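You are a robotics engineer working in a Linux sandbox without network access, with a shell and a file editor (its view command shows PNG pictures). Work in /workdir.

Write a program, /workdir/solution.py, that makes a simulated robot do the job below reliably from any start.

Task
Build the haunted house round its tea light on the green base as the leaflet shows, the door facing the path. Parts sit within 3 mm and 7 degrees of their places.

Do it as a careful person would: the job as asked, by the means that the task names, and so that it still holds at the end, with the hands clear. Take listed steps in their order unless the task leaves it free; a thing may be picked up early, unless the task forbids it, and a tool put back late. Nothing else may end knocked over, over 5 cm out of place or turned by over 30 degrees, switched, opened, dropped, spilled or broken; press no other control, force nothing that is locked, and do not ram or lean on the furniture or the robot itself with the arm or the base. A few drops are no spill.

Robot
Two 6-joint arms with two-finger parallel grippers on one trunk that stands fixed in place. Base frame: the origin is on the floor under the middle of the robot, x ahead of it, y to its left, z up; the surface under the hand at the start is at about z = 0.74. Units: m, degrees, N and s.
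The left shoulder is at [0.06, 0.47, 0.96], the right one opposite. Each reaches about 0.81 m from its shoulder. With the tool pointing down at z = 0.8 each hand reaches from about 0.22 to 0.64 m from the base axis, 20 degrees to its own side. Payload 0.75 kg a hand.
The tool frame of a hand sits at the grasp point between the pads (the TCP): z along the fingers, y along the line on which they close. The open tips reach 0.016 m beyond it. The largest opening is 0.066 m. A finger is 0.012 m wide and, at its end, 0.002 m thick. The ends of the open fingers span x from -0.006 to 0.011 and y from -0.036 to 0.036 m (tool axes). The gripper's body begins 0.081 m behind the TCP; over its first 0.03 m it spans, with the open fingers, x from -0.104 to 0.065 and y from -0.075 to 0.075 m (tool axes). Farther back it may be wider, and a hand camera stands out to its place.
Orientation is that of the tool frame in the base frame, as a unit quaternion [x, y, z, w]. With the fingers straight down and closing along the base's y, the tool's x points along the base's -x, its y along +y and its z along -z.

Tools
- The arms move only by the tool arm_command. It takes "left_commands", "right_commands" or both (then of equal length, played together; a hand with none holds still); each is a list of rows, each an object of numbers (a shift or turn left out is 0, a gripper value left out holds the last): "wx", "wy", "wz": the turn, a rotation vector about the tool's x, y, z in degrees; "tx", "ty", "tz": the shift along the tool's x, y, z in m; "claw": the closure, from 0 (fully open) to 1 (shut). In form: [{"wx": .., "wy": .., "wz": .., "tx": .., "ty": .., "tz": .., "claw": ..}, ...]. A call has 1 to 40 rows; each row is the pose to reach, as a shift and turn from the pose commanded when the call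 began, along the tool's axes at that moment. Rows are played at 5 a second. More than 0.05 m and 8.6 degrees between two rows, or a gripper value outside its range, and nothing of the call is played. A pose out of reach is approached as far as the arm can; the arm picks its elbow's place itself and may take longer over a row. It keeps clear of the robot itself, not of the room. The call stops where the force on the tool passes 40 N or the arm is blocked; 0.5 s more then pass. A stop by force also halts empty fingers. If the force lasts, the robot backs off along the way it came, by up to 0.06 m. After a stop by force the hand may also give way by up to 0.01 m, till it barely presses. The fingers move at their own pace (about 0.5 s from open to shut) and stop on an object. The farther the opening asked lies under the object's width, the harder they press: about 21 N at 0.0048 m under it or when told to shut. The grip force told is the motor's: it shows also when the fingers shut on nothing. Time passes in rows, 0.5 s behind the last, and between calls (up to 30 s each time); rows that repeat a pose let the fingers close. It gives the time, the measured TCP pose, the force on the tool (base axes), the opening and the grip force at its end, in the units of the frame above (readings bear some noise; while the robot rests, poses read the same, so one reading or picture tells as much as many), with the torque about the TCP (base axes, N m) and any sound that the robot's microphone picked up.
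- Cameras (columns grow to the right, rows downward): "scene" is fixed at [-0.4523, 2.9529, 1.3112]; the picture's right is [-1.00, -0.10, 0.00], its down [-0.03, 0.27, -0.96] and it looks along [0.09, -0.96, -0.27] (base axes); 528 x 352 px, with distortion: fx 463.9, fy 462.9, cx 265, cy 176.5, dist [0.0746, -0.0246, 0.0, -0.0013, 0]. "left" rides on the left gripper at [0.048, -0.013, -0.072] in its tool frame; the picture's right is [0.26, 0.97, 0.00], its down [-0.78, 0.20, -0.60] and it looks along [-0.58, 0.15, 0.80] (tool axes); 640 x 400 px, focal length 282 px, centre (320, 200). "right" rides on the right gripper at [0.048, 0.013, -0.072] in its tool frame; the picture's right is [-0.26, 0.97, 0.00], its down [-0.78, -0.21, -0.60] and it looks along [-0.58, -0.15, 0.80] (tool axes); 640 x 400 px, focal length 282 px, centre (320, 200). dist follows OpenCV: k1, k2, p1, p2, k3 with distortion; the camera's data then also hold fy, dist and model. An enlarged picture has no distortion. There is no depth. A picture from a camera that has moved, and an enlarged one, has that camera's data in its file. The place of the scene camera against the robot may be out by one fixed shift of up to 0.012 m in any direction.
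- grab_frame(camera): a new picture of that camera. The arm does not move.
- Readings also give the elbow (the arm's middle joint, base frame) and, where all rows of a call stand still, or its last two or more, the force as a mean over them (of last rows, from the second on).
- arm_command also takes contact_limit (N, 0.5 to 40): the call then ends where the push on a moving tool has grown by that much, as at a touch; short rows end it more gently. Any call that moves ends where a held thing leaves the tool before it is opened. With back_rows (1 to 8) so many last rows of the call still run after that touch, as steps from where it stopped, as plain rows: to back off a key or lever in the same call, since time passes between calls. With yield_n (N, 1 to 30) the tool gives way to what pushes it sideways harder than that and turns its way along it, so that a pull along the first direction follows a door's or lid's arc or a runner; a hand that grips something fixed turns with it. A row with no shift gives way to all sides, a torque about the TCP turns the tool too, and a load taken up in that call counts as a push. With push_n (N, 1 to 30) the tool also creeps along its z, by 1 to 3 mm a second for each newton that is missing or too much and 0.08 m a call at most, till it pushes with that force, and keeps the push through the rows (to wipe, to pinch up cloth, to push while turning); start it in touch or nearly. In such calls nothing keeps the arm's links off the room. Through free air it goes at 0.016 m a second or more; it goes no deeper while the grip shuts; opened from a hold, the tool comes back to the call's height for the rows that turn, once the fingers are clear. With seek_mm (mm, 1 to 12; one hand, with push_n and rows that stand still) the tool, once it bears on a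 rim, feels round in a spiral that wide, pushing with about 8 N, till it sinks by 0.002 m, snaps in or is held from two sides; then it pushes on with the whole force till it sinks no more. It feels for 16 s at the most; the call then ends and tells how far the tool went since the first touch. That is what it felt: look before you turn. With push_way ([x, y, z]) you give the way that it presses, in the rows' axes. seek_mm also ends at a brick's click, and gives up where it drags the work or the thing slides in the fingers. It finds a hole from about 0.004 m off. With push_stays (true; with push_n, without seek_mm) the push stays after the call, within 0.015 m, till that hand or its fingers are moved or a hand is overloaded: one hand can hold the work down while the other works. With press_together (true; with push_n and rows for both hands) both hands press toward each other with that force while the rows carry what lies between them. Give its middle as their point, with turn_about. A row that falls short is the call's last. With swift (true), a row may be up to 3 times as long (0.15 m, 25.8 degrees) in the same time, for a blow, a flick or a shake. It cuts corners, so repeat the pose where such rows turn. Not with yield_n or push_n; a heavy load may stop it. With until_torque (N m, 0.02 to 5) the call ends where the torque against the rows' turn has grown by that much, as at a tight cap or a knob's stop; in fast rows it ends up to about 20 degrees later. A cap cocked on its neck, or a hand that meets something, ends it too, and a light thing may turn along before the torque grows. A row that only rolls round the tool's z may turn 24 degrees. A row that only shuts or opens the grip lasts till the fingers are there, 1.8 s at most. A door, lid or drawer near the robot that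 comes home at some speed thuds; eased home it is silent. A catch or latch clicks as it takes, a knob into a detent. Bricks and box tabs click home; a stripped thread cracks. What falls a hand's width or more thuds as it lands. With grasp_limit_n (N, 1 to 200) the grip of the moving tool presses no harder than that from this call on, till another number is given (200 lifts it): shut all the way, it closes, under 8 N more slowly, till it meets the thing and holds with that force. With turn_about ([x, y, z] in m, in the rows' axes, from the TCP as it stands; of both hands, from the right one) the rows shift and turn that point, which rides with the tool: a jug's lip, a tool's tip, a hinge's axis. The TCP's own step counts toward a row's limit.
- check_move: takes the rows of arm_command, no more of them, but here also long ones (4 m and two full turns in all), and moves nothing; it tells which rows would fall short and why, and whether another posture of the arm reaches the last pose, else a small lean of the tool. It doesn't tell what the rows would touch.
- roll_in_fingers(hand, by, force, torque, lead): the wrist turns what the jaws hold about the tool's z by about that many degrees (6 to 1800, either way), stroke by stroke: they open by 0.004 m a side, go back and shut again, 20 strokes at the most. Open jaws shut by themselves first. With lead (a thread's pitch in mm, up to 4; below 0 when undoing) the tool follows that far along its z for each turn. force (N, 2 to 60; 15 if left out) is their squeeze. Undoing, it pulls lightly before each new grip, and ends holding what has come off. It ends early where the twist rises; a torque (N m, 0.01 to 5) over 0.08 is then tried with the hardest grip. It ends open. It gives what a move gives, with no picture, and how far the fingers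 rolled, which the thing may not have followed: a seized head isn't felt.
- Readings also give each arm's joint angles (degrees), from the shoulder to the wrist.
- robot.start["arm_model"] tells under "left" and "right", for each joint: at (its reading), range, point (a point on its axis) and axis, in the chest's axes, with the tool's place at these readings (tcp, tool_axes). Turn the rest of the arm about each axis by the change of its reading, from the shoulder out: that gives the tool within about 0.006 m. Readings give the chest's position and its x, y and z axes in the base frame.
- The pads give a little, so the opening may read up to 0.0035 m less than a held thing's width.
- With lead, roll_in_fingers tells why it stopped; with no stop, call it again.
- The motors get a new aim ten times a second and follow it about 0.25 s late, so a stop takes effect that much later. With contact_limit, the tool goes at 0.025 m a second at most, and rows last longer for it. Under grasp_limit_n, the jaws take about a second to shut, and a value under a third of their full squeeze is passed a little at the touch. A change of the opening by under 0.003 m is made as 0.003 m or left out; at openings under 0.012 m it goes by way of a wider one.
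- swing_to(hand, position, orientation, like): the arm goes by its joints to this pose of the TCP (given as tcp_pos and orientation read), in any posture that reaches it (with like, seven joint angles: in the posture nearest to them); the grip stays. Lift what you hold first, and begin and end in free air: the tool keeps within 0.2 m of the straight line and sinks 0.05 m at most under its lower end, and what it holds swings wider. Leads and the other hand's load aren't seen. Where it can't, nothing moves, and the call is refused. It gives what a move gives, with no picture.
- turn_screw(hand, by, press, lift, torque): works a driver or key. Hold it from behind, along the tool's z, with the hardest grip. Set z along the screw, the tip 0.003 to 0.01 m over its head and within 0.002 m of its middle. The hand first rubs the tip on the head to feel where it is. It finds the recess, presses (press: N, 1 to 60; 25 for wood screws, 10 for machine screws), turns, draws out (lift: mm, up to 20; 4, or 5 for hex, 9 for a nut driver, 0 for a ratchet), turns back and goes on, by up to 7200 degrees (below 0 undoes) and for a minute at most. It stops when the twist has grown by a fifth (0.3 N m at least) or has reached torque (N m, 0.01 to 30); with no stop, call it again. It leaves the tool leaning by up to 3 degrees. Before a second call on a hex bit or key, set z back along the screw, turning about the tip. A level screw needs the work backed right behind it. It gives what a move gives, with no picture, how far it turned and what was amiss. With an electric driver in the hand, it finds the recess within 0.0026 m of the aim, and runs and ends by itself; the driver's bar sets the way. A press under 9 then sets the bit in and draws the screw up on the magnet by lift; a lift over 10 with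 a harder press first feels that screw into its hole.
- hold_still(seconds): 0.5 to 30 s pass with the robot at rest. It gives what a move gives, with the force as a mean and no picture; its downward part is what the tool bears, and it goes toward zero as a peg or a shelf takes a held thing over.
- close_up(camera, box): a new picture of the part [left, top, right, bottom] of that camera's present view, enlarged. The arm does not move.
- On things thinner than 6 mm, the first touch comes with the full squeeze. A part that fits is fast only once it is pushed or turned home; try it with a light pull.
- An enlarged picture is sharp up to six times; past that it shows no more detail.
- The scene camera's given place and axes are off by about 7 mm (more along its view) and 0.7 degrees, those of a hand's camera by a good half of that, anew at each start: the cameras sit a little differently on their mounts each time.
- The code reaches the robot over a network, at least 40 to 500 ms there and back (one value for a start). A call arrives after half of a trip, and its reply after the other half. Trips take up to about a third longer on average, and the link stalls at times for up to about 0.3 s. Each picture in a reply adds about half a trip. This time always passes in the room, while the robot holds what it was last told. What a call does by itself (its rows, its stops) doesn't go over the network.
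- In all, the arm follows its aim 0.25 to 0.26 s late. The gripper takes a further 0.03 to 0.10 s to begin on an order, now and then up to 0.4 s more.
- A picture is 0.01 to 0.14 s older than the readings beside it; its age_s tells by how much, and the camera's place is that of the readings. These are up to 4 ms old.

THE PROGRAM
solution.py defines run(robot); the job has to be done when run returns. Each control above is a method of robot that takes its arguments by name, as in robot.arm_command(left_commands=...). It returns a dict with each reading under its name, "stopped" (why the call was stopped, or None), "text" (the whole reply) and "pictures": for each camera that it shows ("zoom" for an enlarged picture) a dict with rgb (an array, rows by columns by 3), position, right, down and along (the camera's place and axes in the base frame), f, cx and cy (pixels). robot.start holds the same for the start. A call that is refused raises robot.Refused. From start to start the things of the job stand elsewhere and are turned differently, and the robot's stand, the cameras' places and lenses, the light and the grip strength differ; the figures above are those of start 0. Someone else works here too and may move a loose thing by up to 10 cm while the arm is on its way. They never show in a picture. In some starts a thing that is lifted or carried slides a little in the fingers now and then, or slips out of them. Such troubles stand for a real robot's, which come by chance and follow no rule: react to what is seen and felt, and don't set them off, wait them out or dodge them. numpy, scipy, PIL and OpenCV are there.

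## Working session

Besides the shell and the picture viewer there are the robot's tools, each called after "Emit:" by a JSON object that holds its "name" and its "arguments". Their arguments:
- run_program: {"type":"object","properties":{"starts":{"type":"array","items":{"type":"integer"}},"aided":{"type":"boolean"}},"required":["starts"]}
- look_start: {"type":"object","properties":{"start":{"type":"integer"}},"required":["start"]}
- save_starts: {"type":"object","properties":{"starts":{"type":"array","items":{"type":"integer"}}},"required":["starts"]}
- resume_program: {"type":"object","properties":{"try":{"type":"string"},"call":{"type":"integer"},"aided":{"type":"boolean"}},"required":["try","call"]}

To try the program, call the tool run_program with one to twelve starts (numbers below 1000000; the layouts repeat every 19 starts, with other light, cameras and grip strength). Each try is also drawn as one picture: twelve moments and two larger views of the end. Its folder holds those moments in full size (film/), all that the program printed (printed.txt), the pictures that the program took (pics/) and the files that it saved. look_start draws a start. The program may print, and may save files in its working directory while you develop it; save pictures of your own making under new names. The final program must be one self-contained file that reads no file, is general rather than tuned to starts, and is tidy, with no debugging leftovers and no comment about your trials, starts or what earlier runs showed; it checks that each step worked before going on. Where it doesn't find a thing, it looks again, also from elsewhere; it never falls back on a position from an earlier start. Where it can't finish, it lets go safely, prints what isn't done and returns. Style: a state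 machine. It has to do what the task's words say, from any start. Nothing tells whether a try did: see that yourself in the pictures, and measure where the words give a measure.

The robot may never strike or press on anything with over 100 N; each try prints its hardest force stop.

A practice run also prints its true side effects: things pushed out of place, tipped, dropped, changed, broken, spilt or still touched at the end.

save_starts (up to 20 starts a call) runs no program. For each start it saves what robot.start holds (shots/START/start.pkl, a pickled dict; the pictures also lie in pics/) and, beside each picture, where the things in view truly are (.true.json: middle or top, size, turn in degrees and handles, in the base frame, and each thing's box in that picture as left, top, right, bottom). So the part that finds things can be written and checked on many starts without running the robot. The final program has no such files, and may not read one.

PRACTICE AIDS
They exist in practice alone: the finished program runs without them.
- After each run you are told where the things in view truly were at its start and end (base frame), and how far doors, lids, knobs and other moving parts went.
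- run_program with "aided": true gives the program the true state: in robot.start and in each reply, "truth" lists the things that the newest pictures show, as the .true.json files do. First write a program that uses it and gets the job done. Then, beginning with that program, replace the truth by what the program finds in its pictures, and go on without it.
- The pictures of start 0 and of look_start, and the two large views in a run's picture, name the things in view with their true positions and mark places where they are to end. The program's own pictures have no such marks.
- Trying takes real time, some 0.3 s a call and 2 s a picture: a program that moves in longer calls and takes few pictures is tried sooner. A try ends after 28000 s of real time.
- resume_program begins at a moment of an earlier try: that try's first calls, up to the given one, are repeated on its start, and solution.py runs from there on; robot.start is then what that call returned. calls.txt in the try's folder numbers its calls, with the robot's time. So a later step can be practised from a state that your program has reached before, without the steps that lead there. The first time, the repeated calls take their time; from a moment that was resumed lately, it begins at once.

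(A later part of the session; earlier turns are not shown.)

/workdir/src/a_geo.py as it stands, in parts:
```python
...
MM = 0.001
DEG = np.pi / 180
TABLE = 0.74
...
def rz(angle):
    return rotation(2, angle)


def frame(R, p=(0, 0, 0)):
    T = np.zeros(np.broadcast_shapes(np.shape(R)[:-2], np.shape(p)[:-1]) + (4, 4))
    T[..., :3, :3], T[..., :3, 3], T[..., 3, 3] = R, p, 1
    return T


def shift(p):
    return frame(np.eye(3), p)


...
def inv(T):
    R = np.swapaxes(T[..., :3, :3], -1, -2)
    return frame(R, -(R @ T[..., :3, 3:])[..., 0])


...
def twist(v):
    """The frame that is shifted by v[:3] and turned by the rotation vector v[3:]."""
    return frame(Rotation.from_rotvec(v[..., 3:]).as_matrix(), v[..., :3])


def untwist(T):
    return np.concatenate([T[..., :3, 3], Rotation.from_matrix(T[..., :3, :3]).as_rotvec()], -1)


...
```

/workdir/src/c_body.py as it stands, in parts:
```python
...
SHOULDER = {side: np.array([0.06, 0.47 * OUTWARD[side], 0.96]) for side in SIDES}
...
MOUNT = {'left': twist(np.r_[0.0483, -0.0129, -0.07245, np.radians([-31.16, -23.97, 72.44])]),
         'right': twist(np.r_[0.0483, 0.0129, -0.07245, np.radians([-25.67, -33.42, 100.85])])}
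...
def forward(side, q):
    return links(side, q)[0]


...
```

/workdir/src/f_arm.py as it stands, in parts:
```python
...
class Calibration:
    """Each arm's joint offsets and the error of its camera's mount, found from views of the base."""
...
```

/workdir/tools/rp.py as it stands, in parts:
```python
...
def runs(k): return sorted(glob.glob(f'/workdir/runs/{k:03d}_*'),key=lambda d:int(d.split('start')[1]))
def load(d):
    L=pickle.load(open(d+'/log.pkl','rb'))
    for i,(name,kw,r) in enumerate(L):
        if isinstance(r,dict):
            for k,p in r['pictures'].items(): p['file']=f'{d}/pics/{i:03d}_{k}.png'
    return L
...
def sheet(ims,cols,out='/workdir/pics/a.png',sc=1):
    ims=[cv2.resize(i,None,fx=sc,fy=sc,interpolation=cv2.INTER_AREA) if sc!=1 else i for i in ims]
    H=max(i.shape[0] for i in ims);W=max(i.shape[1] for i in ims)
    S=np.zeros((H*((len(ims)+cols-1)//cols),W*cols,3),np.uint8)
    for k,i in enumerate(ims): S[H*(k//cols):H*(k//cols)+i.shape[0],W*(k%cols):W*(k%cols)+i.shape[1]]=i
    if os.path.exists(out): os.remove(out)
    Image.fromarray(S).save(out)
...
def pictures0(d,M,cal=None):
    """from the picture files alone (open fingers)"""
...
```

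```bash
cd /workdir && cat src/f_arm.py src/x_survey.py src/z_record.py tools/rp.py tools/t2.py
```

```text
from e_vis import *
#---
# ---------------------------------------------------------------- calibration

class Calibration:
    """Each arm's joint offsets and the error of its camera's mount, found from views of the base."""

    DOUBT = np.r_[np.radians([0.6, 0.6, 0.6, 1.2, 1.2, 3.5]), [3 * MM] * 3, [0.4 * DEG] * 3]
    OWN = {'left': np.arange(12), 'right': np.arange(12, 24)}

    def __init__(self):
        self.errors = np.zeros(24)
        self.cov = np.diag(np.tile(self.DOUBT, 2) ** 2)
        self.places = []                        # where the base lay, one for each spell of rest
        self.views = []                         # (side, joints, base as seen, covariance, place)

    def offsets(self, side):
        return self.errors[self.OWN[side][:6]]

    def mount(self, side):
        return twist(self.errors[self.OWN[side][6:]]) @ MOUNT[side]

    def tool(self, side, q):
        return forward(side, q + self.offsets(side))

    def rates(self, side, q, seen):
        """The base's pose by one view, and its derivatives by that arm's errors and the base's place."""
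        tool, points, axes = links(side, q + self.offsets(side))
        pose = tool @ self.mount(side) @ seen
        return pose, np.c_[motion(pose, points, axes), adjoint(inv(pose) @ tool), -np.eye(6)[:, [0, 1, 5]]]

    def add(self, picture, fit, moved=False):
        """Takes in a view of the base, unless it disagrees with the others."""
        before = self.errors, self.cov, self.places, self.views
        if moved or not self.places:
            self.places = self.places + [frame(rz(yaw_of(fit.pose)), np.r_[fit.pose[:2, 3], TABLE])]
        view = picture.side, picture.q, picture.inward @ fit.pose, fit.cov + picture.jitter(fit.pose)
        self.views = self.views + [view + (len(self.places) - 1,)]
        agrees = self.solve() < 40
        if not agrees:
            self.errors, self.cov, self.places, self.views = before
        return agrees

    def solve(self):
        """Fits all views together and returns the misfit of the last."""
        for _ in range(4):
            prior = np.r_[np.tile(self.DOUBT, 2) ** -2.0, np.ones(3 * len(self.places))]
            H, g = np.diag(prior), prior * np.r_[self.errors, np.zeros(3 * len(self.places))]
            for side, q, seen, cov, k in self.views:
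                pose, J = self.rates(side, q, seen)
                e, W = untwist(inv(self.places[k]) @ pose), np.linalg.inv(cov)
                used = np.r_[self.OWN[side], 24 + 3 * k + np.arange(3)]
                H[np.ix_(used, used)] += J.T @ W @ J
                g[used] += J.T @ W @ e
            step = -np.linalg.solve(H, g)
            self.errors = self.errors + step[:24]
            self.places = [T @ frame(rz(a), (x, y, 0)) for T, (x, y, a) in zip(self.places, step[24:].reshape(-1, 3))]
        self.cov = np.linalg.inv(H)
        return e @ W @ e

    def worth(self, side, posture):
        """How much a view of the base from this posture would tell."""
        seen = inv(forward(side, posture) @ self.mount(side)) @ self.places[-1]
        J = self.rates(side, posture - self.offsets(side), seen)[1]
        used = np.r_[self.OWN[side], len(self.cov) - 3 + np.arange(3)]
        return np.linalg.slogdet(J @ self.cov[np.ix_(used, used)] @ J.T + spread(0.3, 0.07))[1]


# ---------------------------------------------------------------- an arm

class Interrupted(Exception):
    """A move ended early."""


class Arm:
    """One arm. Postures and frames are true ones; only `q` and `aim` are as the motors count."""

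    # How far each joint stays beyond its aim while its angle rises and while it falls.
    LAG = np.radians([[-0.16, 0.35, -0.05, -0.12, -0.2, -0.15], [0.16, 2.2, 0.6, 0.12, 0.26, 0.15]])
    READ = [0, 1, 3, 4, 5, 6]

    def __init__(self, robot, side, calibration):
        self.robot, self.side, self.calibration = robot, side, calibration
        self.signs = np.array([-1, 1, 1, -1, 1, -1]) if side == 'left' else np.ones(6)
        self.note(robot.start)
        self.skew = robot.start['pictures'][side]['position'] - (forward(side, self.q) @ MOUNT[side])[:3, 3]
        self.aim, self.lag = forward(side, self.q), self.LAG
        self.opening, self.load = self.width, None

    def note(self, reply):
        side = self.side
        read = frame(Rotation.from_quat(reply[side + '_orientation']).as_matrix(), reply[side + '_tcp_pos'])
        self.q = sharpen(side, np.radians(reply[side + '_joint angles'])[self.READ] * self.signs, read)
        self.width = reply[side + '_width']

    @property
    def posture(self):
        return self.q + self.calibration.offsets(self.side)

    @property
    def pose(self):
        return self.calibration.tool(self.side, self.q)

    def balls(self):
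        """Balls round the hand and what it holds, in the tool's frame."""
        balls = hand_balls(self.opening)
        if self.load:
            held = self.load.kind.balls
            balls = np.r_[balls, np.c_[apply(self.load.place, held[:, :3]), held[:, 3]]]
        return balls

    def swing(self, posture):
        """Goes by the joints, which also makes the commanded pose a known one."""
        q = posture - self.calibration.offsets(self.side) - self.LAG.mean(0)
        self.aim, like = forward(self.side, q), np.zeros(7)
        like[self.READ] = np.degrees(q) * self.signs
        self.note(self.robot.swing_to(hand=self.side, position=self.aim[:3, 3].tolist(), like=like.tolist(),
                                      orientation=Rotation.from_matrix(self.aim[:3, :3]).as_quat().tolist()))

    def play(self, aims, opening=None):
        for first in range(0, len(aims), 40):
            part = aims[first:first + 40]
            values = (untwist(inv(self.aim) @ part) / np.r_[1, 1, 1, DEG, DEG, DEG]).round(7).tolist()
            rows = [dict(zip(('tx', 'ty', 'tz', 'wx', 'wy', 'wz'), v)) for v in values]
            if opening is not None:
                rows = [dict(row, claw=float(np.clip(1 - opening / WIDEST, 0, 1))) for row in rows]
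                self.opening = opening
            reply = self.robot.arm_command(**{self.side + '_commands': rows})
            self.note(reply)
            self.aim = part[-1]
            if reply['stopped']:
                raise Interrupted(reply['stopped'])

    def grip(self, opening):
        self.play(self.aim[None], opening)

    def travel(self, route, opening=None, pace=0.04):
        """Goes through these postures, straight in the joints, aiming off by their lag."""
        corners, q = [inverse(self.side, self.aim)], self.q
        for goal in np.array(route) - self.calibration.offsets(self.side):
            lag = np.where(np.abs(goal - q) < 0.1 * DEG, q - corners[-1], np.where(goal > q, *self.LAG))
            corners += [q - lag, goal - lag]
            q = goal
        dense = np.concatenate([np.linspace(a, b, 30) for a, b in zip(corners, corners[1:])])
        frames = forward(self.side, dense)
        moves = untwist(inv(frames[:-1]) @ frames[1:])
        gone = np.r_[0, np.cumsum(np.maximum(norm(moves[:, :3]) / pace, norm(moves[:, 3:]) / (7.5 * DEG)) + 1e-9)]
        rows = np.arange(1, np.ceil(gone[-1]) + 3)
        speed = np.r_[np.minimum(np.minimum(rows, rows[::-1]), 3), 0]
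        at = np.cumsum(speed) / speed.sum() * gone[-1]
        self.play(forward(self.side, np.array([np.interp(at, gone, joint) for joint in dense.T]).T), opening)
        self.lag = self.LAG

    def view(self, posture=None):
        tool = self.pose if posture is None else forward(self.side, posture)
        return View(tool, self.calibration.mount(self.side), finger_shape(self.opening))

    def picture(self, points=None, border=0.0):
        """A new picture, enlarged to these points with a border round them."""
        zoom, view = 1, self.view()
        if points is not None:
            uv = view.project(points)
            pad = border * view.scale(points.mean(0))
            low, high = np.clip([uv.min(0) - pad, uv.max(0) + pad], 0, view.size)
            zoom = min((view.size / np.maximum(high - low, 1)).min(), 5)
        if zoom < 1.2:
            data = self.robot.grab_frame(camera=self.side)['pictures'][self.side]
        else:
            half = view.size / zoom / 2
            middle = np.clip((low + high) / 2, half, view.size - half)
            box = np.r_[middle - half, middle + half].round().astype(int).tolist()
            data = self.robot.close_up(camera=self.side, box=box)['pictures']['zoom']
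        u, _, vt = np.linalg.svd(np.c_[data['right'], data['down'], data['along']])
        q = sharpen(self.side, self.q, frame(u @ vt, data['position'] - self.skew) @ inv(MOUNT[self.side]))
        return Picture(data, self.side, q, self.calibration.tool(self.side, q), self.calibration.mount(self.side), view.fingers)


def looking(side, eye, point, roll=0.0):
    """The postures in which the camera at `eye` has the point in the part of its view that
    the fingers leave free."""
    ahead = unit(point - eye)
    left = unit(np.cross(UP, ahead))
    R = np.stack([left, np.cross(ahead, left), ahead], -1) @ rz(roll) @ rx(-17 * DEG)
    return inverse(side, frame(R, eye) @ inv(MOUNT[side]))


def lookouts(side, point, distances, heights, bearings, rolls):
    """All postures with ease that look at the point from these distances and angles (degrees);
    the bearing counts from the direction to the shoulder."""
    far, high, bearing, roll = grid(distances, *map(np.radians, (heights, bearings, rolls))).T
    home = SHOULDER[side] - point
    eyes = point + far[:, None] * (rz(np.arctan2(home[1], home[0]) + bearing) @ ry(-high))[..., 0]
    postures = looking(side, eyes, point, roll)
    return postures[ease(postures) > 0.3]
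from f_arm import *
#---
OVERVIEWS = [((0.16, 0.40, 1.16), (0.42, 0.36, TABLE)), ((0.42, 0.42, 1.13), (0.50, 0.08, TABLE)),
             ((0.26, 0.20, 1.10), (0.68, 0.10, TABLE + 0.05)), ((0.18, 0.12, 1.16), (0.42, 0.04, TABLE))]

def run(robot):
    cal = Calibration(); arms = {s: Arm(robot, s, cal) for s in SIDES}
    views = {s: [looking(s, *(np.array(v) * [1, OUTWARD[s], 1])) for v in OVERVIEWS] for s in SIDES}
    for s in SIDES: arms[s].swing(views[s][0])
    def study(arm, guess, window, turns):
        p = arm.picture(apply(guess, BASE.shape.corners), window)
        fits = find(p, BASE.shape, BASE.colours, guess @ frame(rz(np.radians(turns))), window, spread(20, 4))
        ok = fits and fits[0].share > 0.6 and fits[0].count > 80 and cal.add(p, fits[0])
        print(arm.side[0], [round(f.share, 2) for f in fits], fits[0].count, ok, round(cal.solve(), 1) if ok else '', end=' | ')
    for s in SIDES:
        arm = arms[s]
        for k, q in enumerate(views[s]):
            if k: arm.travel([q])
            p = arm.picture()
            guess = cal.places[-1] if cal.places else None
            if guess is None:
                fits = []
                for uv, area in p.blobs(BASE.colours, 800)[:3]:
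                    at = p.onto(uv, UP * (TABLE + 0.014)) - UP * 0.014
                    fits += find(p, BASE.shape, BASE.colours, frame(rz(np.radians(np.arange(0, 360, 8))), at), 0.05, spread(20, 4))
                best = max(fits, key=lambda f: f.met, default=None)
                if best and best.share > 0.65 and best.count > 80: guess = best.pose
            if guess is not None and arm.view().sees(apply(guess, BASE.shape.corners)).mean() > 0.6: study(arm, guess, 0.03, (-6, 0, 6))
        for _ in range(4):
            base = cal.places[-1]
            Q = lookouts(s, base[:3, 3], (0.27, 0.33, 0.4, 0.48), (40, 50, 62, 75, 85), range(-75, 76, 25), range(-90, 91, 30))
            P, r = arm_balls(s, Q, arm.balls())
            Q = Q[((P[..., 2] - r > TABLE + 0.15) & (P[..., 0] + r < 0.55) & (P[..., 1] * OUTWARD[s] - r > -0.2)).all(1)]
            q = max(Q, key=lambda q: cal.worth(s, q) - 0.5 * np.abs(q - arm.posture).max())
            arm.travel([q]); study(arm, base, 0.015, (0,))
        arm.travel([views[s][0]])
    print('\n', cal.places[-1][:2, 3].round(4), round(yaw_of(cal.places[-1]) / DEG, 2))
#---
import pickle as _pickle, traceback as _tb
_run = run
class _Recorder:
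    def __init__(self, robot):
        self.robot, self.Refused, self.start = robot, robot.Refused, robot.start
        self.log = [('start', {}, self.strip(robot.start))]
    def strip(self, r):
        r = dict(r); r['pictures'] = {k: {a: b for a, b in p.items() if a != 'rgb'} for k, p in (r.get('pictures') or {}).items()}
        return r
    def __getattr__(self, name):
        def call(**kw):
            try: r = getattr(self.robot, name)(**kw)
            except self.Refused as e:
                self.log.append((name, kw, str(e))); raise
            self.log.append((name, kw, self.strip(r))); return r
        return call
def run(robot):
    rec = _Recorder(robot)
    try: _run(rec)
    except Exception: print(_tb.format_exc()[-900:])
    finally: _pickle.dump(rec.log, open('log.pkl', 'wb'))
"""offline helpers: recorded runs, overlays"""
import sys,pickle,glob,json,os,cv2,re
sys.path.insert(0,'/workdir/src')
import numpy as np
from PIL import Image
np.set_printoptions(precision=2,suppress=True,linewidth=200)
def rundir(n): return glob.glob(f'/workdir/runs/{n:03d}_*')[0] if isinstance(n,int) else n
def runs(k): return sorted(glob.glob(f'/workdir/runs/{k:03d}_*'),key=lambda d:int(d.split('start')[1]))
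def load(d):
    L=pickle.load(open(d+'/log.pkl','rb'))
    for i,(name,kw,r) in enumerate(L):
        if isinstance(r,dict):
            for k,p in r['pictures'].items(): p['file']=f'{d}/pics/{i:03d}_{k}.png'
    return L
def withrgb(r):
    r=dict(r); r['pictures']={k:dict(p,rgb=np.array(Image.open(p['file']).convert('RGB'))) for k,p in r['pictures'].items()}; return r
class End(BaseException): pass
class Replay:
    class Refused(Exception): pass
    def __init__(s,d,until=10**9): s.L=load(d); s.start=withrgb(s.L[0][2]); s.i=0; s.until=until
    def __getattr__(s,name):
        def call(**kw):
            s.i+=1
            if s.i>=len(s.L) or s.i>s.until: raise End('end')
            n,k,r=s.L[s.i]
            if n!=name: raise End(f'diverged at {s.i}: {n} vs {name}')
            if isinstance(r,str): raise s.Refused(r)
            return withrgb(r)
        return call
def pictures(d,M,cal=None):
    """all pictures of a run as M.Picture"""
    R=Replay(d); cal=cal or M.Calibration(); arms={s:M.Arm(R,s,cal) for s in M.SIDES}; out=[]
    for i,(n,kw,r) in enumerate(R.L):
        if not i or isinstance(r,str): continue
        if n in('grab_frame','close_up'):
            a=arms[kw['camera']]; a.opening=a.width
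            class One:
                def grab_frame(s,camera): return {'pictures':{camera:list(withrgb(r)['pictures'].values())[0]}}
            a.robot=One(); p=a.picture(); p.call=i; p.zoom=n=='close_up'; out.append(p)
        else:
            for s,a in arms.items():
                if s+'_tcp_pos' in r: a.note(r)
    return out
def sheet(ims,cols,out='/workdir/pics/a.png',sc=1):
    ims=[cv2.resize(i,None,fx=sc,fy=sc,interpolation=cv2.INTER_AREA) if sc!=1 else i for i in ims]
    H=max(i.shape[0] for i in ims);W=max(i.shape[1] for i in ims)
    S=np.zeros((H*((len(ims)+cols-1)//cols),W*cols,3),np.uint8)
    for k,i in enumerate(ims): S[H*(k//cols):H*(k//cols)+i.shape[0],W*(k%cols):W*(k%cols)+i.shape[1]]=i
    if os.path.exists(out): os.remove(out)
    Image.fromarray(S).save(out)
def overlay(P,items,text='',spacing=3,im=None):
    from a_geo import apply
    im=(P.rgb if im is None else im).copy(); cols=[(255,0,255),(0,255,255),(255,255,0),(255,80,0),(0,120,255)]
    for i,(sh,T) in enumerate(items):
        pts,n,o=P.edge_points(sh,T,spacing)
        for u,v in P.project(apply(T,pts)): im[int(round(v)),int(round(u))]=cols[i%5]
    im=np.ascontiguousarray(im[::-1,::-1]); cv2.putText(im,text,(4,16),0,0.55,(0,255,0),2); return im
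def loadpic(f):
    p=json.load(open(f[:-4]+'.json')); p={k:(np.array(v) if isinstance(v,list) else v) for k,v in p.items()}
    p['rgb']=np.array(Image.open(f).convert('RGB')); return p
def pictures0(d,M,cal=None):
    """from the picture files alone (open fingers)"""
    n=int(d.split('start')[1]); st=pickle.load(open(f'/workdir/shots/{n}/start.pkl','rb'))
    class R: start=st
    cal=cal or M.Calibration(); arms={s:M.Arm(R,s,cal) for s in M.SIDES}; out=[]; side='left'
    for f in sorted(glob.glob(d+'/pics/*.png')):
        i,k=os.path.basename(f)[:-4].split('_')
        if i=='000': continue
        if k!='zoom': side=k
        p=loadpic(f); u,_,vt=np.linalg.svd(np.c_[p['right'],p['down'],p['along']])
        q=M.inverse(side,M.frame(u@vt,p['position']-arms[side].skew)@M.inv(M.MOUNT[side]))
        P=M.Picture(p,side,q,cal.tool(side,q),cal.mount(side),M.finger_shape(0.066)); P.call=int(i); P.zoom=k=='zoom'; out.append(P)
    return out
from rp import *
from f_arm import *
from scipy.optimize import least_squares
TR={0:(.544,-.031,-17),1:(.49,.078,-167),4:(.53,.162,-5),10:(.485,.119,-170),14:(.537,-.011,-177),17:(.568,-.012,-180)}
def solve(V,B,extra,jit=1):
    # x: per arm 6 offsets, 6 mount, 6 W, 3 flex ; 3 base ; 1 focal
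    sd=np.r_[np.tile(np.r_[Calibration.DOUBT,extra.get('W',[1e-6]*6),extra.get('flex',[1e-6]*3)],2),1,1,1,extra.get('f',1e-6)]
    Ls=[np.linalg.cholesky(np.linalg.inv(c+j*jit**2)).T for s,q,m,c,j,z in V]
    def res(y):
        x=y*sd; P=B@frame(rz(x[44]),(x[42],x[43],0)); r=[y]
        for (s,q,m,c,j,z),L in zip(V,Ls):
            a=x[:21] if s=='left' else x[21:42]
            T,pts,ax=links(s,q); arm=np.cross(ax,T[:3,3]-0.1*T[:3,2]-pts)[:,2]
            dq=a[:6].copy(); dq[[1,2,4]]+=-a[18:21]*arm[[1,2,4]]/0.3
            m2=m.copy(); m2[2,3]*=1+x[45]
            W=shift(SHOULDER[s])@twist(a[12:18])@shift(-SHOULDER[s])
            r.append(L@untwist(inv(P)@W@forward(s,q+dq)@twist(a[6:12])@MOUNT[s]@m2))
        return np.concatenate(r)
    R=least_squares(res,np.zeros(46),method='lm'); x=R.x*sd
    return R.fun@R.fun,x,R.fun[46:].reshape(-1,6)
if __name__=='__main__':
  for f in('v19top.pkl','v19.pkl'):
    D=pickle.load(open(f,'rb'))
    for n,V in D.items():
        V=[v for v in V if v[5]]; x,y,a=TR[n]; B=frame(rz(a*DEG),(x,y,TABLE)); line=f'{f} {n:2d} n={len(V)}'
        for name,ex in (('W0',{}),('W',{'W':[3e-3]*3+[.4*DEG]*3}),('flex',{'flex':[.5*DEG]*3}),('f',{'f':0.01})):
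            c,x,r=solve(V,B,ex,0.5); line+=f' | {name} {c:.0f} {x[42:44]/MM} {x[44]/DEG:.1f}'
            if name=='f': line+=f' f={x[45]*100:.2f}%'
        print(line)
```

```bash
cd /workdir && cat dev/xarm.py && cat dev/layouts.py && ls runs | tail -30 && ls tools pics shots/0 shots/0/pics && cat shots/0/pics/000_left.true.json | head -60
```

```text
import pickle
LOG=[]
def dump(): pickle.dump(LOG,open('log.pkl','wb'))
def pose(p,az=0,tilt=0,roll=0):
    return frame(rz(np.radians(az))@ry(-np.radians(tilt))@DOWN@rz(np.radians(roll)),p)
SLACK=np.array([[-0.16,0.35,-0.05,-0.12,-0.2,-0.15],[0.16,2.2,0.6,0.12,0.26,0.15]])*DEG
SAG=np.array([0,0.4,0.2,0,0.2,0])*DEG
def grid(n):
    return np.stack(np.meshgrid(*[np.linspace(-1,1,n)]*3),-1).reshape(-1,3)
class Arm:
    def __init__(s,robot,side,cal):
        s.robot,s.side,s.cal=robot,side,cal
        s.note(robot.start); s.slack=SLACK.copy()
        s.skew=robot.start['pictures'][side]['position']-(forward(side,s.q)@MOUNT[side])[:3,3]
    def note(s,r):
        h=s.side; a=np.radians(r[h+'_joint angles']); k=-1 if h=='left' else 1
        T=frame(Rotation.from_quat(r[h+'_orientation']).as_matrix(),r[h+'_tcp_pos'])
        s.q=sharpen(h,np.array([k*a[0],a[1],a[3],k*a[4],a[5],k*a[6]]),T); s.width=r[h+'_width']; s.force=np.array(r[h+'_contact_force']); s.r=r
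        if r.get('stopped'): print('STOP',r['stopped'])
    def tool(s): return forward(s.side,s.q+s.cal.offsets(s.side))
    def joints(s,T): return inverse(s.side,T)-s.cal.offsets(s.side)-SAG
    def swing(s,T):
        s.aim=A=forward(s.side,s.joints(T))
        s.note(s.robot.swing_to(hand=s.side,position=list(A[:3,3]),orientation=list(Rotation.from_matrix(A[:3,:3]).as_quat())))
    def play(s,path,claw=None,tag='play',**kw):
        for i in range(0,len(path),40):
            rows=[]
            for T in path[i:i+40]:
                v=untwist(inv(s.aim)@T).round(7); row=dict(zip(('tx','ty','tz','wx','wy','wz'),map(float,np.r_[v[:3],v[3:]/DEG])))
                if claw is not None: row['claw']=claw
                rows.append(row)
            s.note(s.robot.arm_command(**{s.side+'_commands':rows},**kw)); s.aim=T
            if 'measured' in (s.r.get('stopped') or ''): s.aim=forward(s.side,s.q)
        LOG.append(dict(tag=tag,h=s.side,qaim=inverse(s.side,s.aim),q=s.q.copy(),tool=s.tool(),force=s.force,width=s.width,t=s.r['time_s']))
    def go(s,T,claw=None,hold=0):
        q=s.joints(T); n=1
        while True:
            F=[forward(s.side,x) for x in np.linspace(inverse(s.side,s.aim),q,n+1)]
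            d=np.array([untwist(inv(a)@b) for a,b in zip(F,F[1:])])
            if np.linalg.norm(d[:,:3],axis=1).max()<0.045 and np.linalg.norm(d[:,3:],axis=1).max()<8*DEG: break
            n+=1
        s.play(F[1:]+F[-1:]*hold,claw,'go'); s.slack=SLACK.copy()
    def shift_for(s,tip,goal):
        plain=goal-apply(s.tool(),tip)
        aimed=inverse(s.side,shift(*plain)@s.aim)
        tool,points,axes=links(s.side,aimed)
        per_shift=np.linalg.solve(motion(frame(np.eye(3),tool[:3,3]),points,axes),np.eye(6)[:,:3])
        near=np.clip(s.q,*(aimed+s.slack))
        tool,points,axes=links(s.side,near+s.cal.offsets(s.side))
        at=apply(tool,tip); per_turn=np.cross(axes,at-points)
        best=np.zeros(3); turn=rz(aimed[0])
        for span in (1,0.25,0.06):
            more=best+(grid(13)*[12*MM,6*MM,27*MM]*span)@turn.T
            q=(aimed+more@per_shift.T)
            miss=at+(np.clip(s.q,q+s.slack[0],q+s.slack[1])-near)@per_turn-goal
            best=more[((miss**2)@[1,1,0.15]+0.0015*(more**2)@[1,1,0.5]).argmin()]
        return plain+best
    def slide(s,tip,goal,pace=0.004,tag='slide',claw=None):
        d=s.shift_for(tip,goal); before=s.q
        n=int(np.ceil(max(np.linalg.norm(goal-apply(s.tool(),tip))/pace,np.linalg.norm(d)/0.04,1)))
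        s.play([shift(*(d*(i+1)/n))@s.aim for i in range(n)],claw,tag)
        lag=s.q-inverse(s.side,s.aim); moved=np.outer([1,-1],s.q-before)>0.07*DEG
        s.slack=np.where(moved,s.slack+0.6*(lag-s.slack),s.slack)
        s.slack=np.array([np.minimum(s.slack[0],lag),np.maximum(s.slack[1],lag)])
        e=apply(s.tool(),tip)-goal; LOG[-1].update(err=e,d=d,slack=s.slack.copy()); return e
    def home_in(s,tip,goal,tol=0.45*MM):
        """comes down to goal"""
        for k,h in enumerate([12,6,3,1,0,0,0,0,0,0]):
            e=s.slide(tip,goal+[0,0,h*MM],0.005,'stage')
            if h<=1 and np.hypot(*e[:2])<tol and -1.2*MM<e[2]+h*MM<2*MM: break
        return k,e
    def grip(s,w): s.play([s.aim],1-w/0.066,'grip')
    def picture(s,P=None,k=1,tag='pic'):
        if P is None: r=s.robot.grab_frame(camera=s.side); p=r['pictures'][s.side]
        else:
            c=apply(inv(s.tool()@s.cal.mount(s.side)),P); u,v=320+281.8*c[0]/c[2],200+281.8*c[1]/c[2]
            w,hh=320/k,200/k; u=np.clip(u,w,640-w);v=np.clip(v,hh,400-hh)
            r=s.robot.close_up(camera=s.side,box=[int(round(x)) for x in (u-w,v-hh,u+w,v+hh)]); p=r['pictures']['zoom']
        u,_,vt=np.linalg.svd(np.c_[p['right'],p['down'],p['along']])
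        q=sharpen(s.side,s.q,frame(u@vt,p['position']-s.skew)@inv(MOUNT[s.side])); T=forward(s.side,q+s.cal.offsets(s.side))
        LOG.append(dict(tag=tag,h=s.side,pic=True,q=q,tool=T,cam=T@s.cal.mount(s.side),width=s.width,tools={h:a.tool() for h,a in ARMS.items()},widths={h:a.width for h,a in ARMS.items()}))
ARMS={}
def campose(h,P,dist,az,elev,roll=0,v=120):
    a,e=np.radians(az),np.radians(elev)
    d=np.array([np.cos(a)*np.cos(e),np.sin(a)*np.cos(e),-np.sin(e)])
    right=np.array([-np.sin(a),np.cos(a),0]); down=np.cross(d,right)
    Rc=np.c_[right,down,d]@rz(np.radians(roll))@rx(np.arctan((v-200)/281.8))
    return frame(Rc,np.array(P)-dist*d)@inv(MOUNT[h])
from util import *
from geo import *
def truth(n):
    out=[]
    for f in sorted(glob.glob(f'/workdir/shots/{n}/pics/*.true.json')):
        t=json.load(open(f)); t=t if isinstance(t,list) else t.get('things',t)
        for x in t:
            if not any(x['name']==y['name'] and x['centre']==y['centre'] for y in out): out.append(x)
    return out
if __name__=='__main__':
    ims=[]; k=330
    col={'graveyard base':(60,160,60),'window wall':(140,40,200),'door wall':(255,120,0),'upper storey':(140,40,200),'slate roof':(70,70,90),'chimney':(230,0,0),'post holder':(170,170,170),'wall holder':(170,170,170)}
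    names=set()
    for n in range(19):
        im=np.full((int(.7*k),int(1.2*k),3),255,np.uint8)
        px=lambda p:(int((0.65-p[1])*k),int((0.85-p[0])*k))
        for s in(.47,-.47): cv2.circle(im,px((.06,s)),int(.58*k),(180,220,255),1)
        cv2.line(im,px((.2,.65)),px((.2,-.55)),(0,0,0))
        T=truth(n)
        for x in sorted(T,key=lambda x:x['foot_top_z'][1]):
            names.add(x['name']); w,d=x['size'][:2]
            c=np.array([[w,d],[-w,d],[-w,-d],[w,-d]])/2@rz(x['yaw']*DEG)[:2,:2].T+x['centre'][:2]
            cv2.fillPoly(im,[np.array([px(p) for p in c])],(255,200,0) if 'light' in x['name'] else col.get(x['name'],(0,0,0)))
            if 'base' in x['name']: cv2.line(im,px(x['centre']),px(np.array(x['centre'][:2])+rz(x['yaw']*DEG)[:2,:2]@[0,-.07]),(255,255,255),2)
        cv2.putText(im,f'{n} ({len(T)})',(4,16),0,0.55,(0,0,0)); im[-1]=0; im[:,-1]=0; ims.append(im)
    print(names); sheet(ims,4)
002_start1
003_start0
004_start0
005_start3
006_start3
007_start3
008_start3
009_start3
010_start5
011_start28
011_start9
012_start9
013_start0
013_start1
013_start2
014_start9
015_start3
015_start9
016_start0
016_start3
017_start0
017_start3
018_start9
019_start0
019_start1
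019_start10
019_start14
019_start17
019_start4
pics:
a.png
b.png
c.png
ov0.png
ov10.png
ov15.png
ov5.png

shots/0:
pics
start.pkl

shots/0/pics:
000_left.json
000_left.png
000_left.true.json
000_right.json
000_right.png
000_right.true.json
000_scene.json
000_scene.png
000_scene.true.json

tools:
rp.py
t1.py
t2.py
v19.pkl
v19top.pkl
{"time_s": 0.0, "things": [{"name": "graveyard base", "centre": [0.544, -0.031, 0.749], "size": [0.19, 0.15, 0.018], "yaw": -17.0, "tilt": 0, "foot_top_z": [0.74, 0.758], "box": [184, 115, 299, 262]}, {"name": "battery tea light", "centre": [0.339, 0.034, 0.758], "size": [0.037, 0.037, 0.036], "yaw": -8.0, "tilt": 0, "foot_top_z": [0.74, 0.776], "box": [279, 33, 316, 74]}, {"name": "window wall", "centre": [0.452, 0.202, 0.776], "size": [0.063, 0.005, 0.064], "yaw": -103.0, "tilt": 0, "foot_top_z": [0.744, 0.808], "box": [384, 174, 408, 208]}, {"name": "window wall", "centre": [0.421, 0.209, 0.776], "size": [0.063, 0.005, 0.064], "yaw": -103.0, "tilt": 0, "foot_top_z": [0.744, 0.808], "box": [399, 153, 414, 173]}, {"name": "window wall", "centre": [0.39, 0.216, 0.776], "size": [0.063, 0.005, 0.064], "yaw": -103.0, "tilt": 0, "foot_top_z": [0.744, 0.808], "box": [415, 131, 480, 179]}, {"name": "door wall", "centre": [0.359, 0.223, 0.776], "size": [0.063, 0.005, 0.064], "yaw": -103.0, "tilt": 0, "foot_top_z": [0.744, 0.808], "box": [433, 106, 503, 154]}, {"name": "grooved corner post", "centre": [0.506, -0.182, 0.782], "size": [0.016, 0.016, 0.076], "yaw": -90.0, "tilt": 0, "foot_top_z": [0.744, 0.82]}, {"name": "grooved corner post", "centre": [0.506, -0.226, 0.782], "size": [0.016, 0.016, 0.076], "yaw": -90.0, "tilt": 0, "foot_top_z": [0.744, 0.82]}, {"name": "grooved corner post", "centre": [0.506, -0.27, 0.782], "size": [0.016, 0.016, 0.076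], "yaw": -90.0, "tilt": 0, "foot_top_z": [0.744, 0.82], "box": [7, 124, 30, 130]}, {"name": "grooved corner post", "centre": [0.506, -0.314, 0.782], "size": [0.016, 0.016, 0.076], "yaw": -90.0, "tilt": 0, "foot_top_z": [0.744, 0.82]}, {"name": "upper storey", "centre": [0.563, 0.179, 0.768], "size": [0.1, 0.1, 0.056], "yaw": -67.0, "tilt": 0, "foot_top_z": [0.74, 0.796], "box": [323, 208, 394, 277]}, {"name": "slate roof", "centre": [0.36, 0.329, 0.758], "size": [0.078, 0.056, 0.036], "yaw": -146.0, "tilt": 0, "foot_top_z": [0.74, 0.776], "box": [507, 102, 566, 184]}, {"name": "chimney", "centre": [0.636, -0.189, 0.756], "size": [0.015, 0.015, 0.032], "yaw": -147.0, "tilt": 0, "foot_top_z": [0.74, 0.772]}, {"name": "chimney", "centre": [0.309, -0.324, 0.756], "size": [0.015, 0.015, 0.032], "yaw": 71.0, "tilt": 0, "foot_top_z": [0.74, 0.772]}, {"name": "roof bat", "centre": [0.448, -0.288, 0.775], "size": [0.052, 0.008, 0.062], "yaw": -90.0, "tilt": 0, "foot_top_z": [0.744, 0.806]}, {"name": "gravestone", "centre": [0.39, -0.192, 0.766], "size": [0.026, 0.008, 0.044], "yaw": -90.0, "tilt": 0, "foot_top_z": [0.744, 0.788], "box": [35, 38, 86, 56]}]}
```

```bash
cd /workdir/dev && python layouts.py; ls ../runs/019_start0 ../runs/019_start0/pics; cat ../runs/019_start0/printed.txt | head -30; cat ../runs/019_start0/calls.txt | head -50
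```

```text
{'dead tree', 'gravestone', 'wall holder', 'grooved corner post', 'roof bat', 'chimney', 'post holder', 'slate roof', 'upper storey', 'window wall', 'door wall', 'graveyard base', 'battery tea light'}
../runs/019_start0:
calls.txt
film
film.png
pics
printed.txt
solution.py

../runs/019_start0/pics:
000_left.json
000_left.png
000_right.json
000_right.png
000_scene.json
000_scene.png
003_left.json
003_left.png
006_left.json
006_left.png
007_zoom.json
007_zoom.png
009_left.json
009_left.png
010_zoom.json
010_zoom.png
013_left.json
013_left.png
014_zoom.json
014_zoom.png
016_zoom.json
016_zoom.png
019_zoom.json
019_zoom.png
021_zoom.json
021_zoom.png
023_zoom.json
023_zoom.png
026_right.json
026_right.png
028_right.json
028_right.png
029_zoom.json
029_zoom.png
032_right.json
032_right.png
033_zoom.json
033_zoom.png
035_right.json
035_right.png
036_zoom.json
036_zoom.png
039_zoom.json
039_zoom.png
041_zoom.json
041_zoom.png
044_zoom.json
044_zoom.png
046_zoom.json
046_zoom.png
l [0.7, 0.52, 0.51] 385 True 0.3 | l [1.0, 1.0, 1.0] 454 True 25.2 | l [1.0, 1.0, 0.71] 408 True 7.1 | l [0.62] 344 False  | l [0.63] 344 False  | l [0.62] 344 False  | l [0.63] 344 False  | r [1.0, 1.0, 1.0] 497 True 0.1 | r [1.0, 1.0, 1.0] 446 True 1.9 | r [1.0, 1.0, 1.0] 363 True 3.0 | r [1.0] 326 True 16.9 | r [1.0] 368 True 14.7 | r [0.99] 330 True 8.1 | r [0.99] 330 True 5.6 | 
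 [ 0.5457 -0.0318] -17.45
1 2.1 s swing_to
2 3.8 s swing_to
3 3.9 s grab_frame
4 7.1 s arm_command
5 7.2 s grab_frame
6 7.4 s close_up
7 11.0 s arm_command
8 11.1 s grab_frame
9 11.2 s close_up
10 13.4 s arm_command
11 13.5 s grab_frame
12 13.6 s close_up
13 18.2 s arm_command
14 18.3 s close_up
15 19.8 s arm_command
16 19.9 s close_up
17 21.4 s arm_command
18 21.5 s close_up
19 23.1 s arm_command
20 23.1 s close_up
21 28.0 s arm_command
22 28.1 s grab_frame
23 31.4 s arm_command
24 31.5 s grab_frame
25 31.6 s close_up
26 35.0 s arm_command
27 35.2 s grab_frame
28 35.4 s close_up
29 37.5 s arm_command
30 37.6 s grab_frame
31 37.8 s close_up
32 42.4 s arm_command
33 42.5 s close_up
34 45.5 s arm_command
35 45.6 s close_up
36 52.6 s arm_command
37 52.6 s close_up
38 54.2 s arm_command
39 54.3 s close_up
40 58.0 s arm_command
```

View /workdir/pics/a.png

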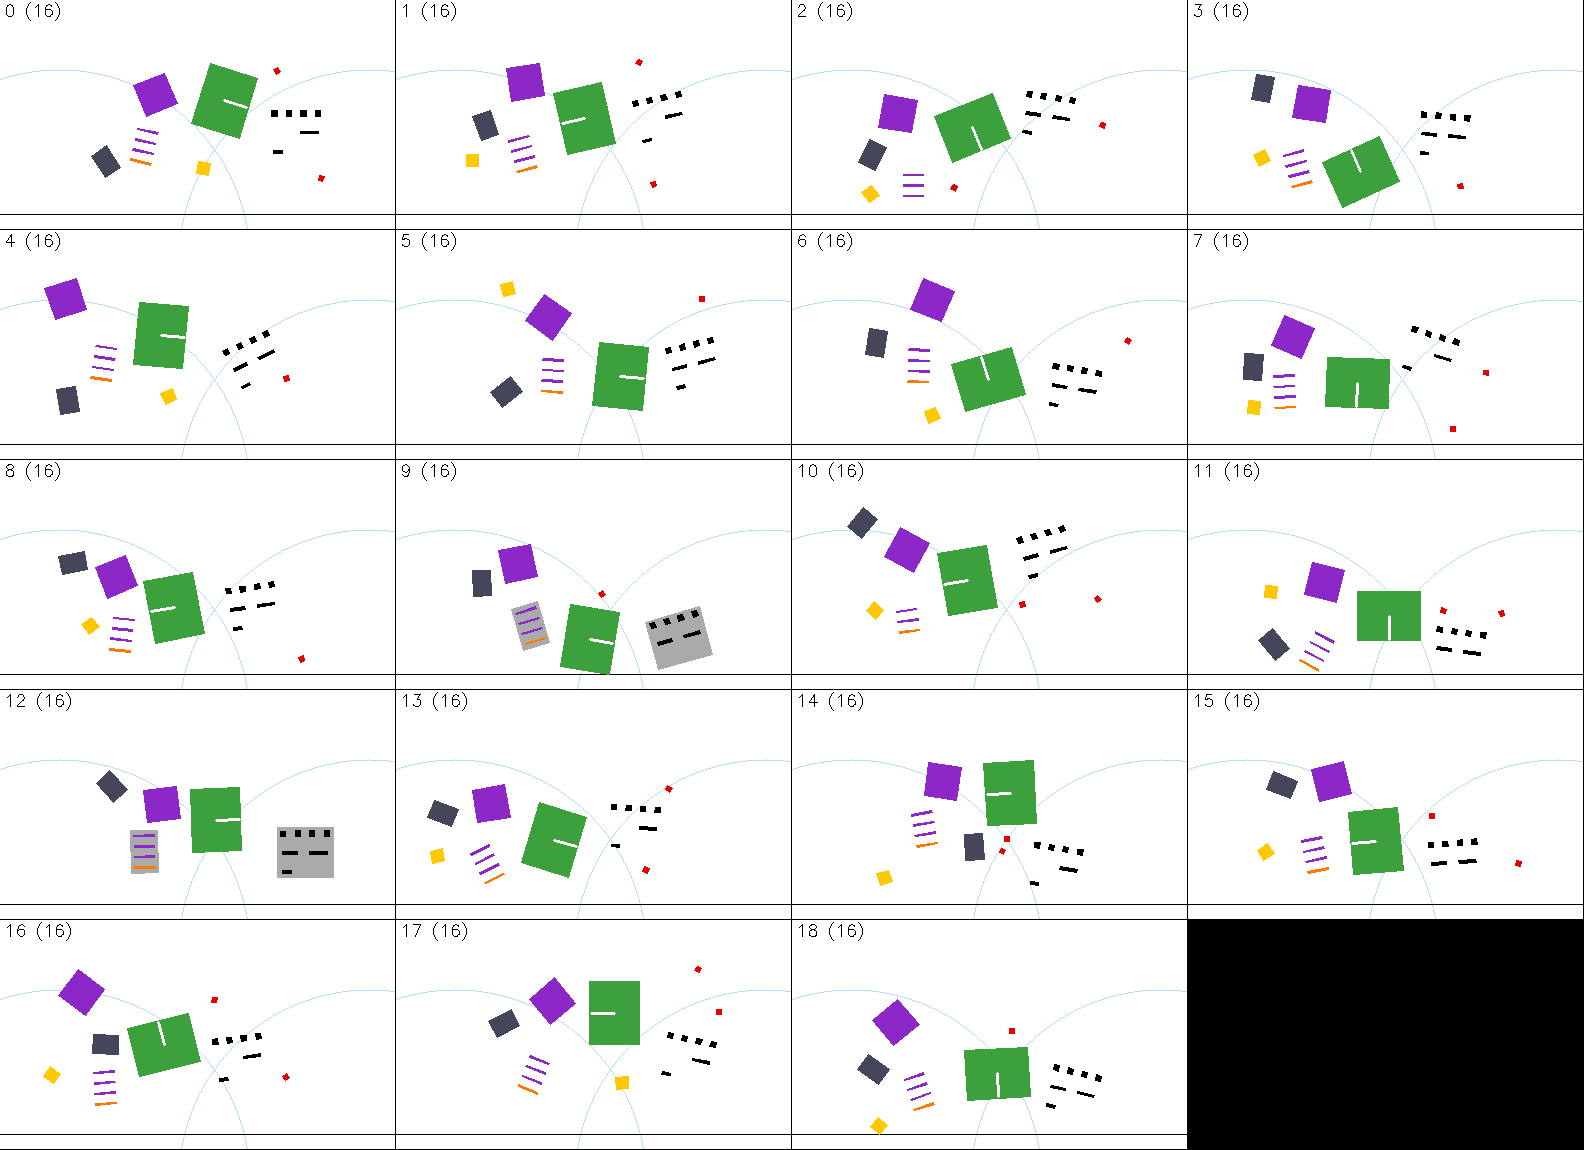

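```bash
cd /workdir/tools && cat > t3.py <<'EOF'
from rp import *
from f_arm import *
from scipy.optimize import least_squares
TR={0:(.544,-.031,-17),1:(.49,.078,-167),4:(.53,.162,-5),10:(.485,.119,-170),14:(.537,-.011,-177),17:(.568,-.012,-180)}
def solve(V,B,own,common,jit=0.5):
    sd=np.r_[np.tile(np.r_[Calibration.DOUBT,own],2),1,1,1,common]
    Ls=[np.linalg.cholesky(np.linalg.inv(c+j*jit**2)).T for s,q,m,c,j,z in V]
    def res(y):
        x=y*sd; P=B@frame(rz(x[38]),(x[36],x[37],0)); r=[y]
        C=shift([0,0,.96])@twist(x[39:45])@shift([0,0,-.96])
        for (s,q,m,c,j,z),L in zip(V,Ls):
            a=x[:18] if s=='left' else x[18:36]
            W=C@shift(SHOULDER[s])@twist(a[12:18])@shift(-SHOULDER[s])
            r.append(L@untwist(inv(P)@W@forward(s,q+a[:6])@twist(a[6:12])@MOUNT[s]@m))
        return np.concatenate(r)
    R=least_squares(res,np.zeros(45),method='lm'); x=R.x*sd
    return R.fun@R.fun,x
D=pickle.load(open('v19.pkl','rb')); z=[1e-6]*6; w=[3e-3]*3+[.4*DEG]*3; U=np.r_[[MM]*3,[DEG]*3]
for n,V in D.items():
    V=[v for v in V if v[5]]; x,y,a=TR[n]; B=frame(rz(a*DEG),(x,y,TABLE))
    c,x=solve(V,B,w,z); print(n,len(V),'own',round(c),x[12:18]/U,x[30:36]/U)
    c,x=solve(V,B,z,w); print('   common',round(c),x[39:45]/U)
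    c,x=solve(V,B,[3e-3]*3+[1e-6]*3,z); print('   shifts',round(c),x[12:15]/MM,x[30:33]/MM)
    c,x=solve(V,B,[1e-6]*3+[.4*DEG]*3,z); print('   turns',round(c),x[15:18]/DEG,x[33:36]/DEG)
EOF
python t3.py
cat > t4.py <<'EOF'
from rp import *
import f_arm as M
ims=[]
for d in runs(19)[:3]:
    ims+=[p.rgb[::-1,::-1] for p in pictures0(d,M) if not p.zoom][:8]
sheet(ims,4,sc=0.7)
EOF
python t4.py
```

```text
0 14 own 60 [ 0.11  2.46  1.29 -0.24  0.47  0.3 ] [-0.11 -2.46  1.15  0.16 -0.65 -0.26]
   common 364 [ 0.   -0.    0.1  -0.21  0.12 -0.  ]
   shifts 338 [-0.23  2.94 -0.07] [ 0.23 -2.94  2.06]
   turns 113 [-0.31  0.52  0.37] [ 0.17 -0.6  -0.3 ]
1 12 own 73 [ 2.1   0.52 -0.74 -0.31  0.04  0.3 ] [-2.1  -0.52 -1.84 -0.27  0.08  0.31]
   common 111 [-0.    0.   -1.56 -0.19 -0.01  0.  ]
   shifts 166 [ 2.82  0.11 -0.93] [-2.82 -0.11 -1.72]
   turns 94 [-0.29  0.14  0.42] [-0.26  0.08  0.37]
4 14 own 62 [ 0.98  1.78  0.   -0.08  0.19  0.32] [-0.98 -1.78  0.74  0.19 -0.01 -0.04]
   common 147 [-0.    0.   -0.61 -0.01  0.16 -0.  ]
   shifts 105 [ 1.28  2.   -1.04] [-1.28 -1.99  1.31]
   turns 121 [-0.1   0.24  0.41] [ 0.18  0.04 -0.04]
10 12 own 48 [ 0.84  2.11  0.67 -0.13  0.04  0.27] [-0.84 -2.11  2.78  0.11 -0.9  -0.03]
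   common 332 [ 0.   -0.   -0.65 -0.16 -0.21  0.  ]
   shifts 447 [0.61 0.01 0.62] [-0.61 -0.01 -2.14]
   turns 96 [-0.14  0.05  0.33] [ 0.12 -0.81 -0.06]
14 14 own 74 [ 1.04  1.83  1.85 -0.04  0.12  0.33] [-1.04 -1.83  1.1   0.08 -0.03 -0.03]
   common 123 [-0.   -0.    1.3   0.01  0.14  0.  ]
   shifts 89 [1.4  2.15 1.04] [-1.4  -2.15  1.07]
   turns 118 [-0.15  0.08  0.43] [ 0.09  0.03 -0.04]
17 14 own 75 [ 0.38  1.42  1.14 -0.05  0.27  0.05] [-0.38 -1.42 -0.72  0.13  0.1   0.06]
   common 116 [-0.    0.    0.35  0.02  0.3  -0.  ]
   shifts 132 [0.46 2.24 0.27] [-0.46 -2.24 -1.21]
   turns 104 [-0.07  0.31  0.12] [0.14 0.18 0.04]
```

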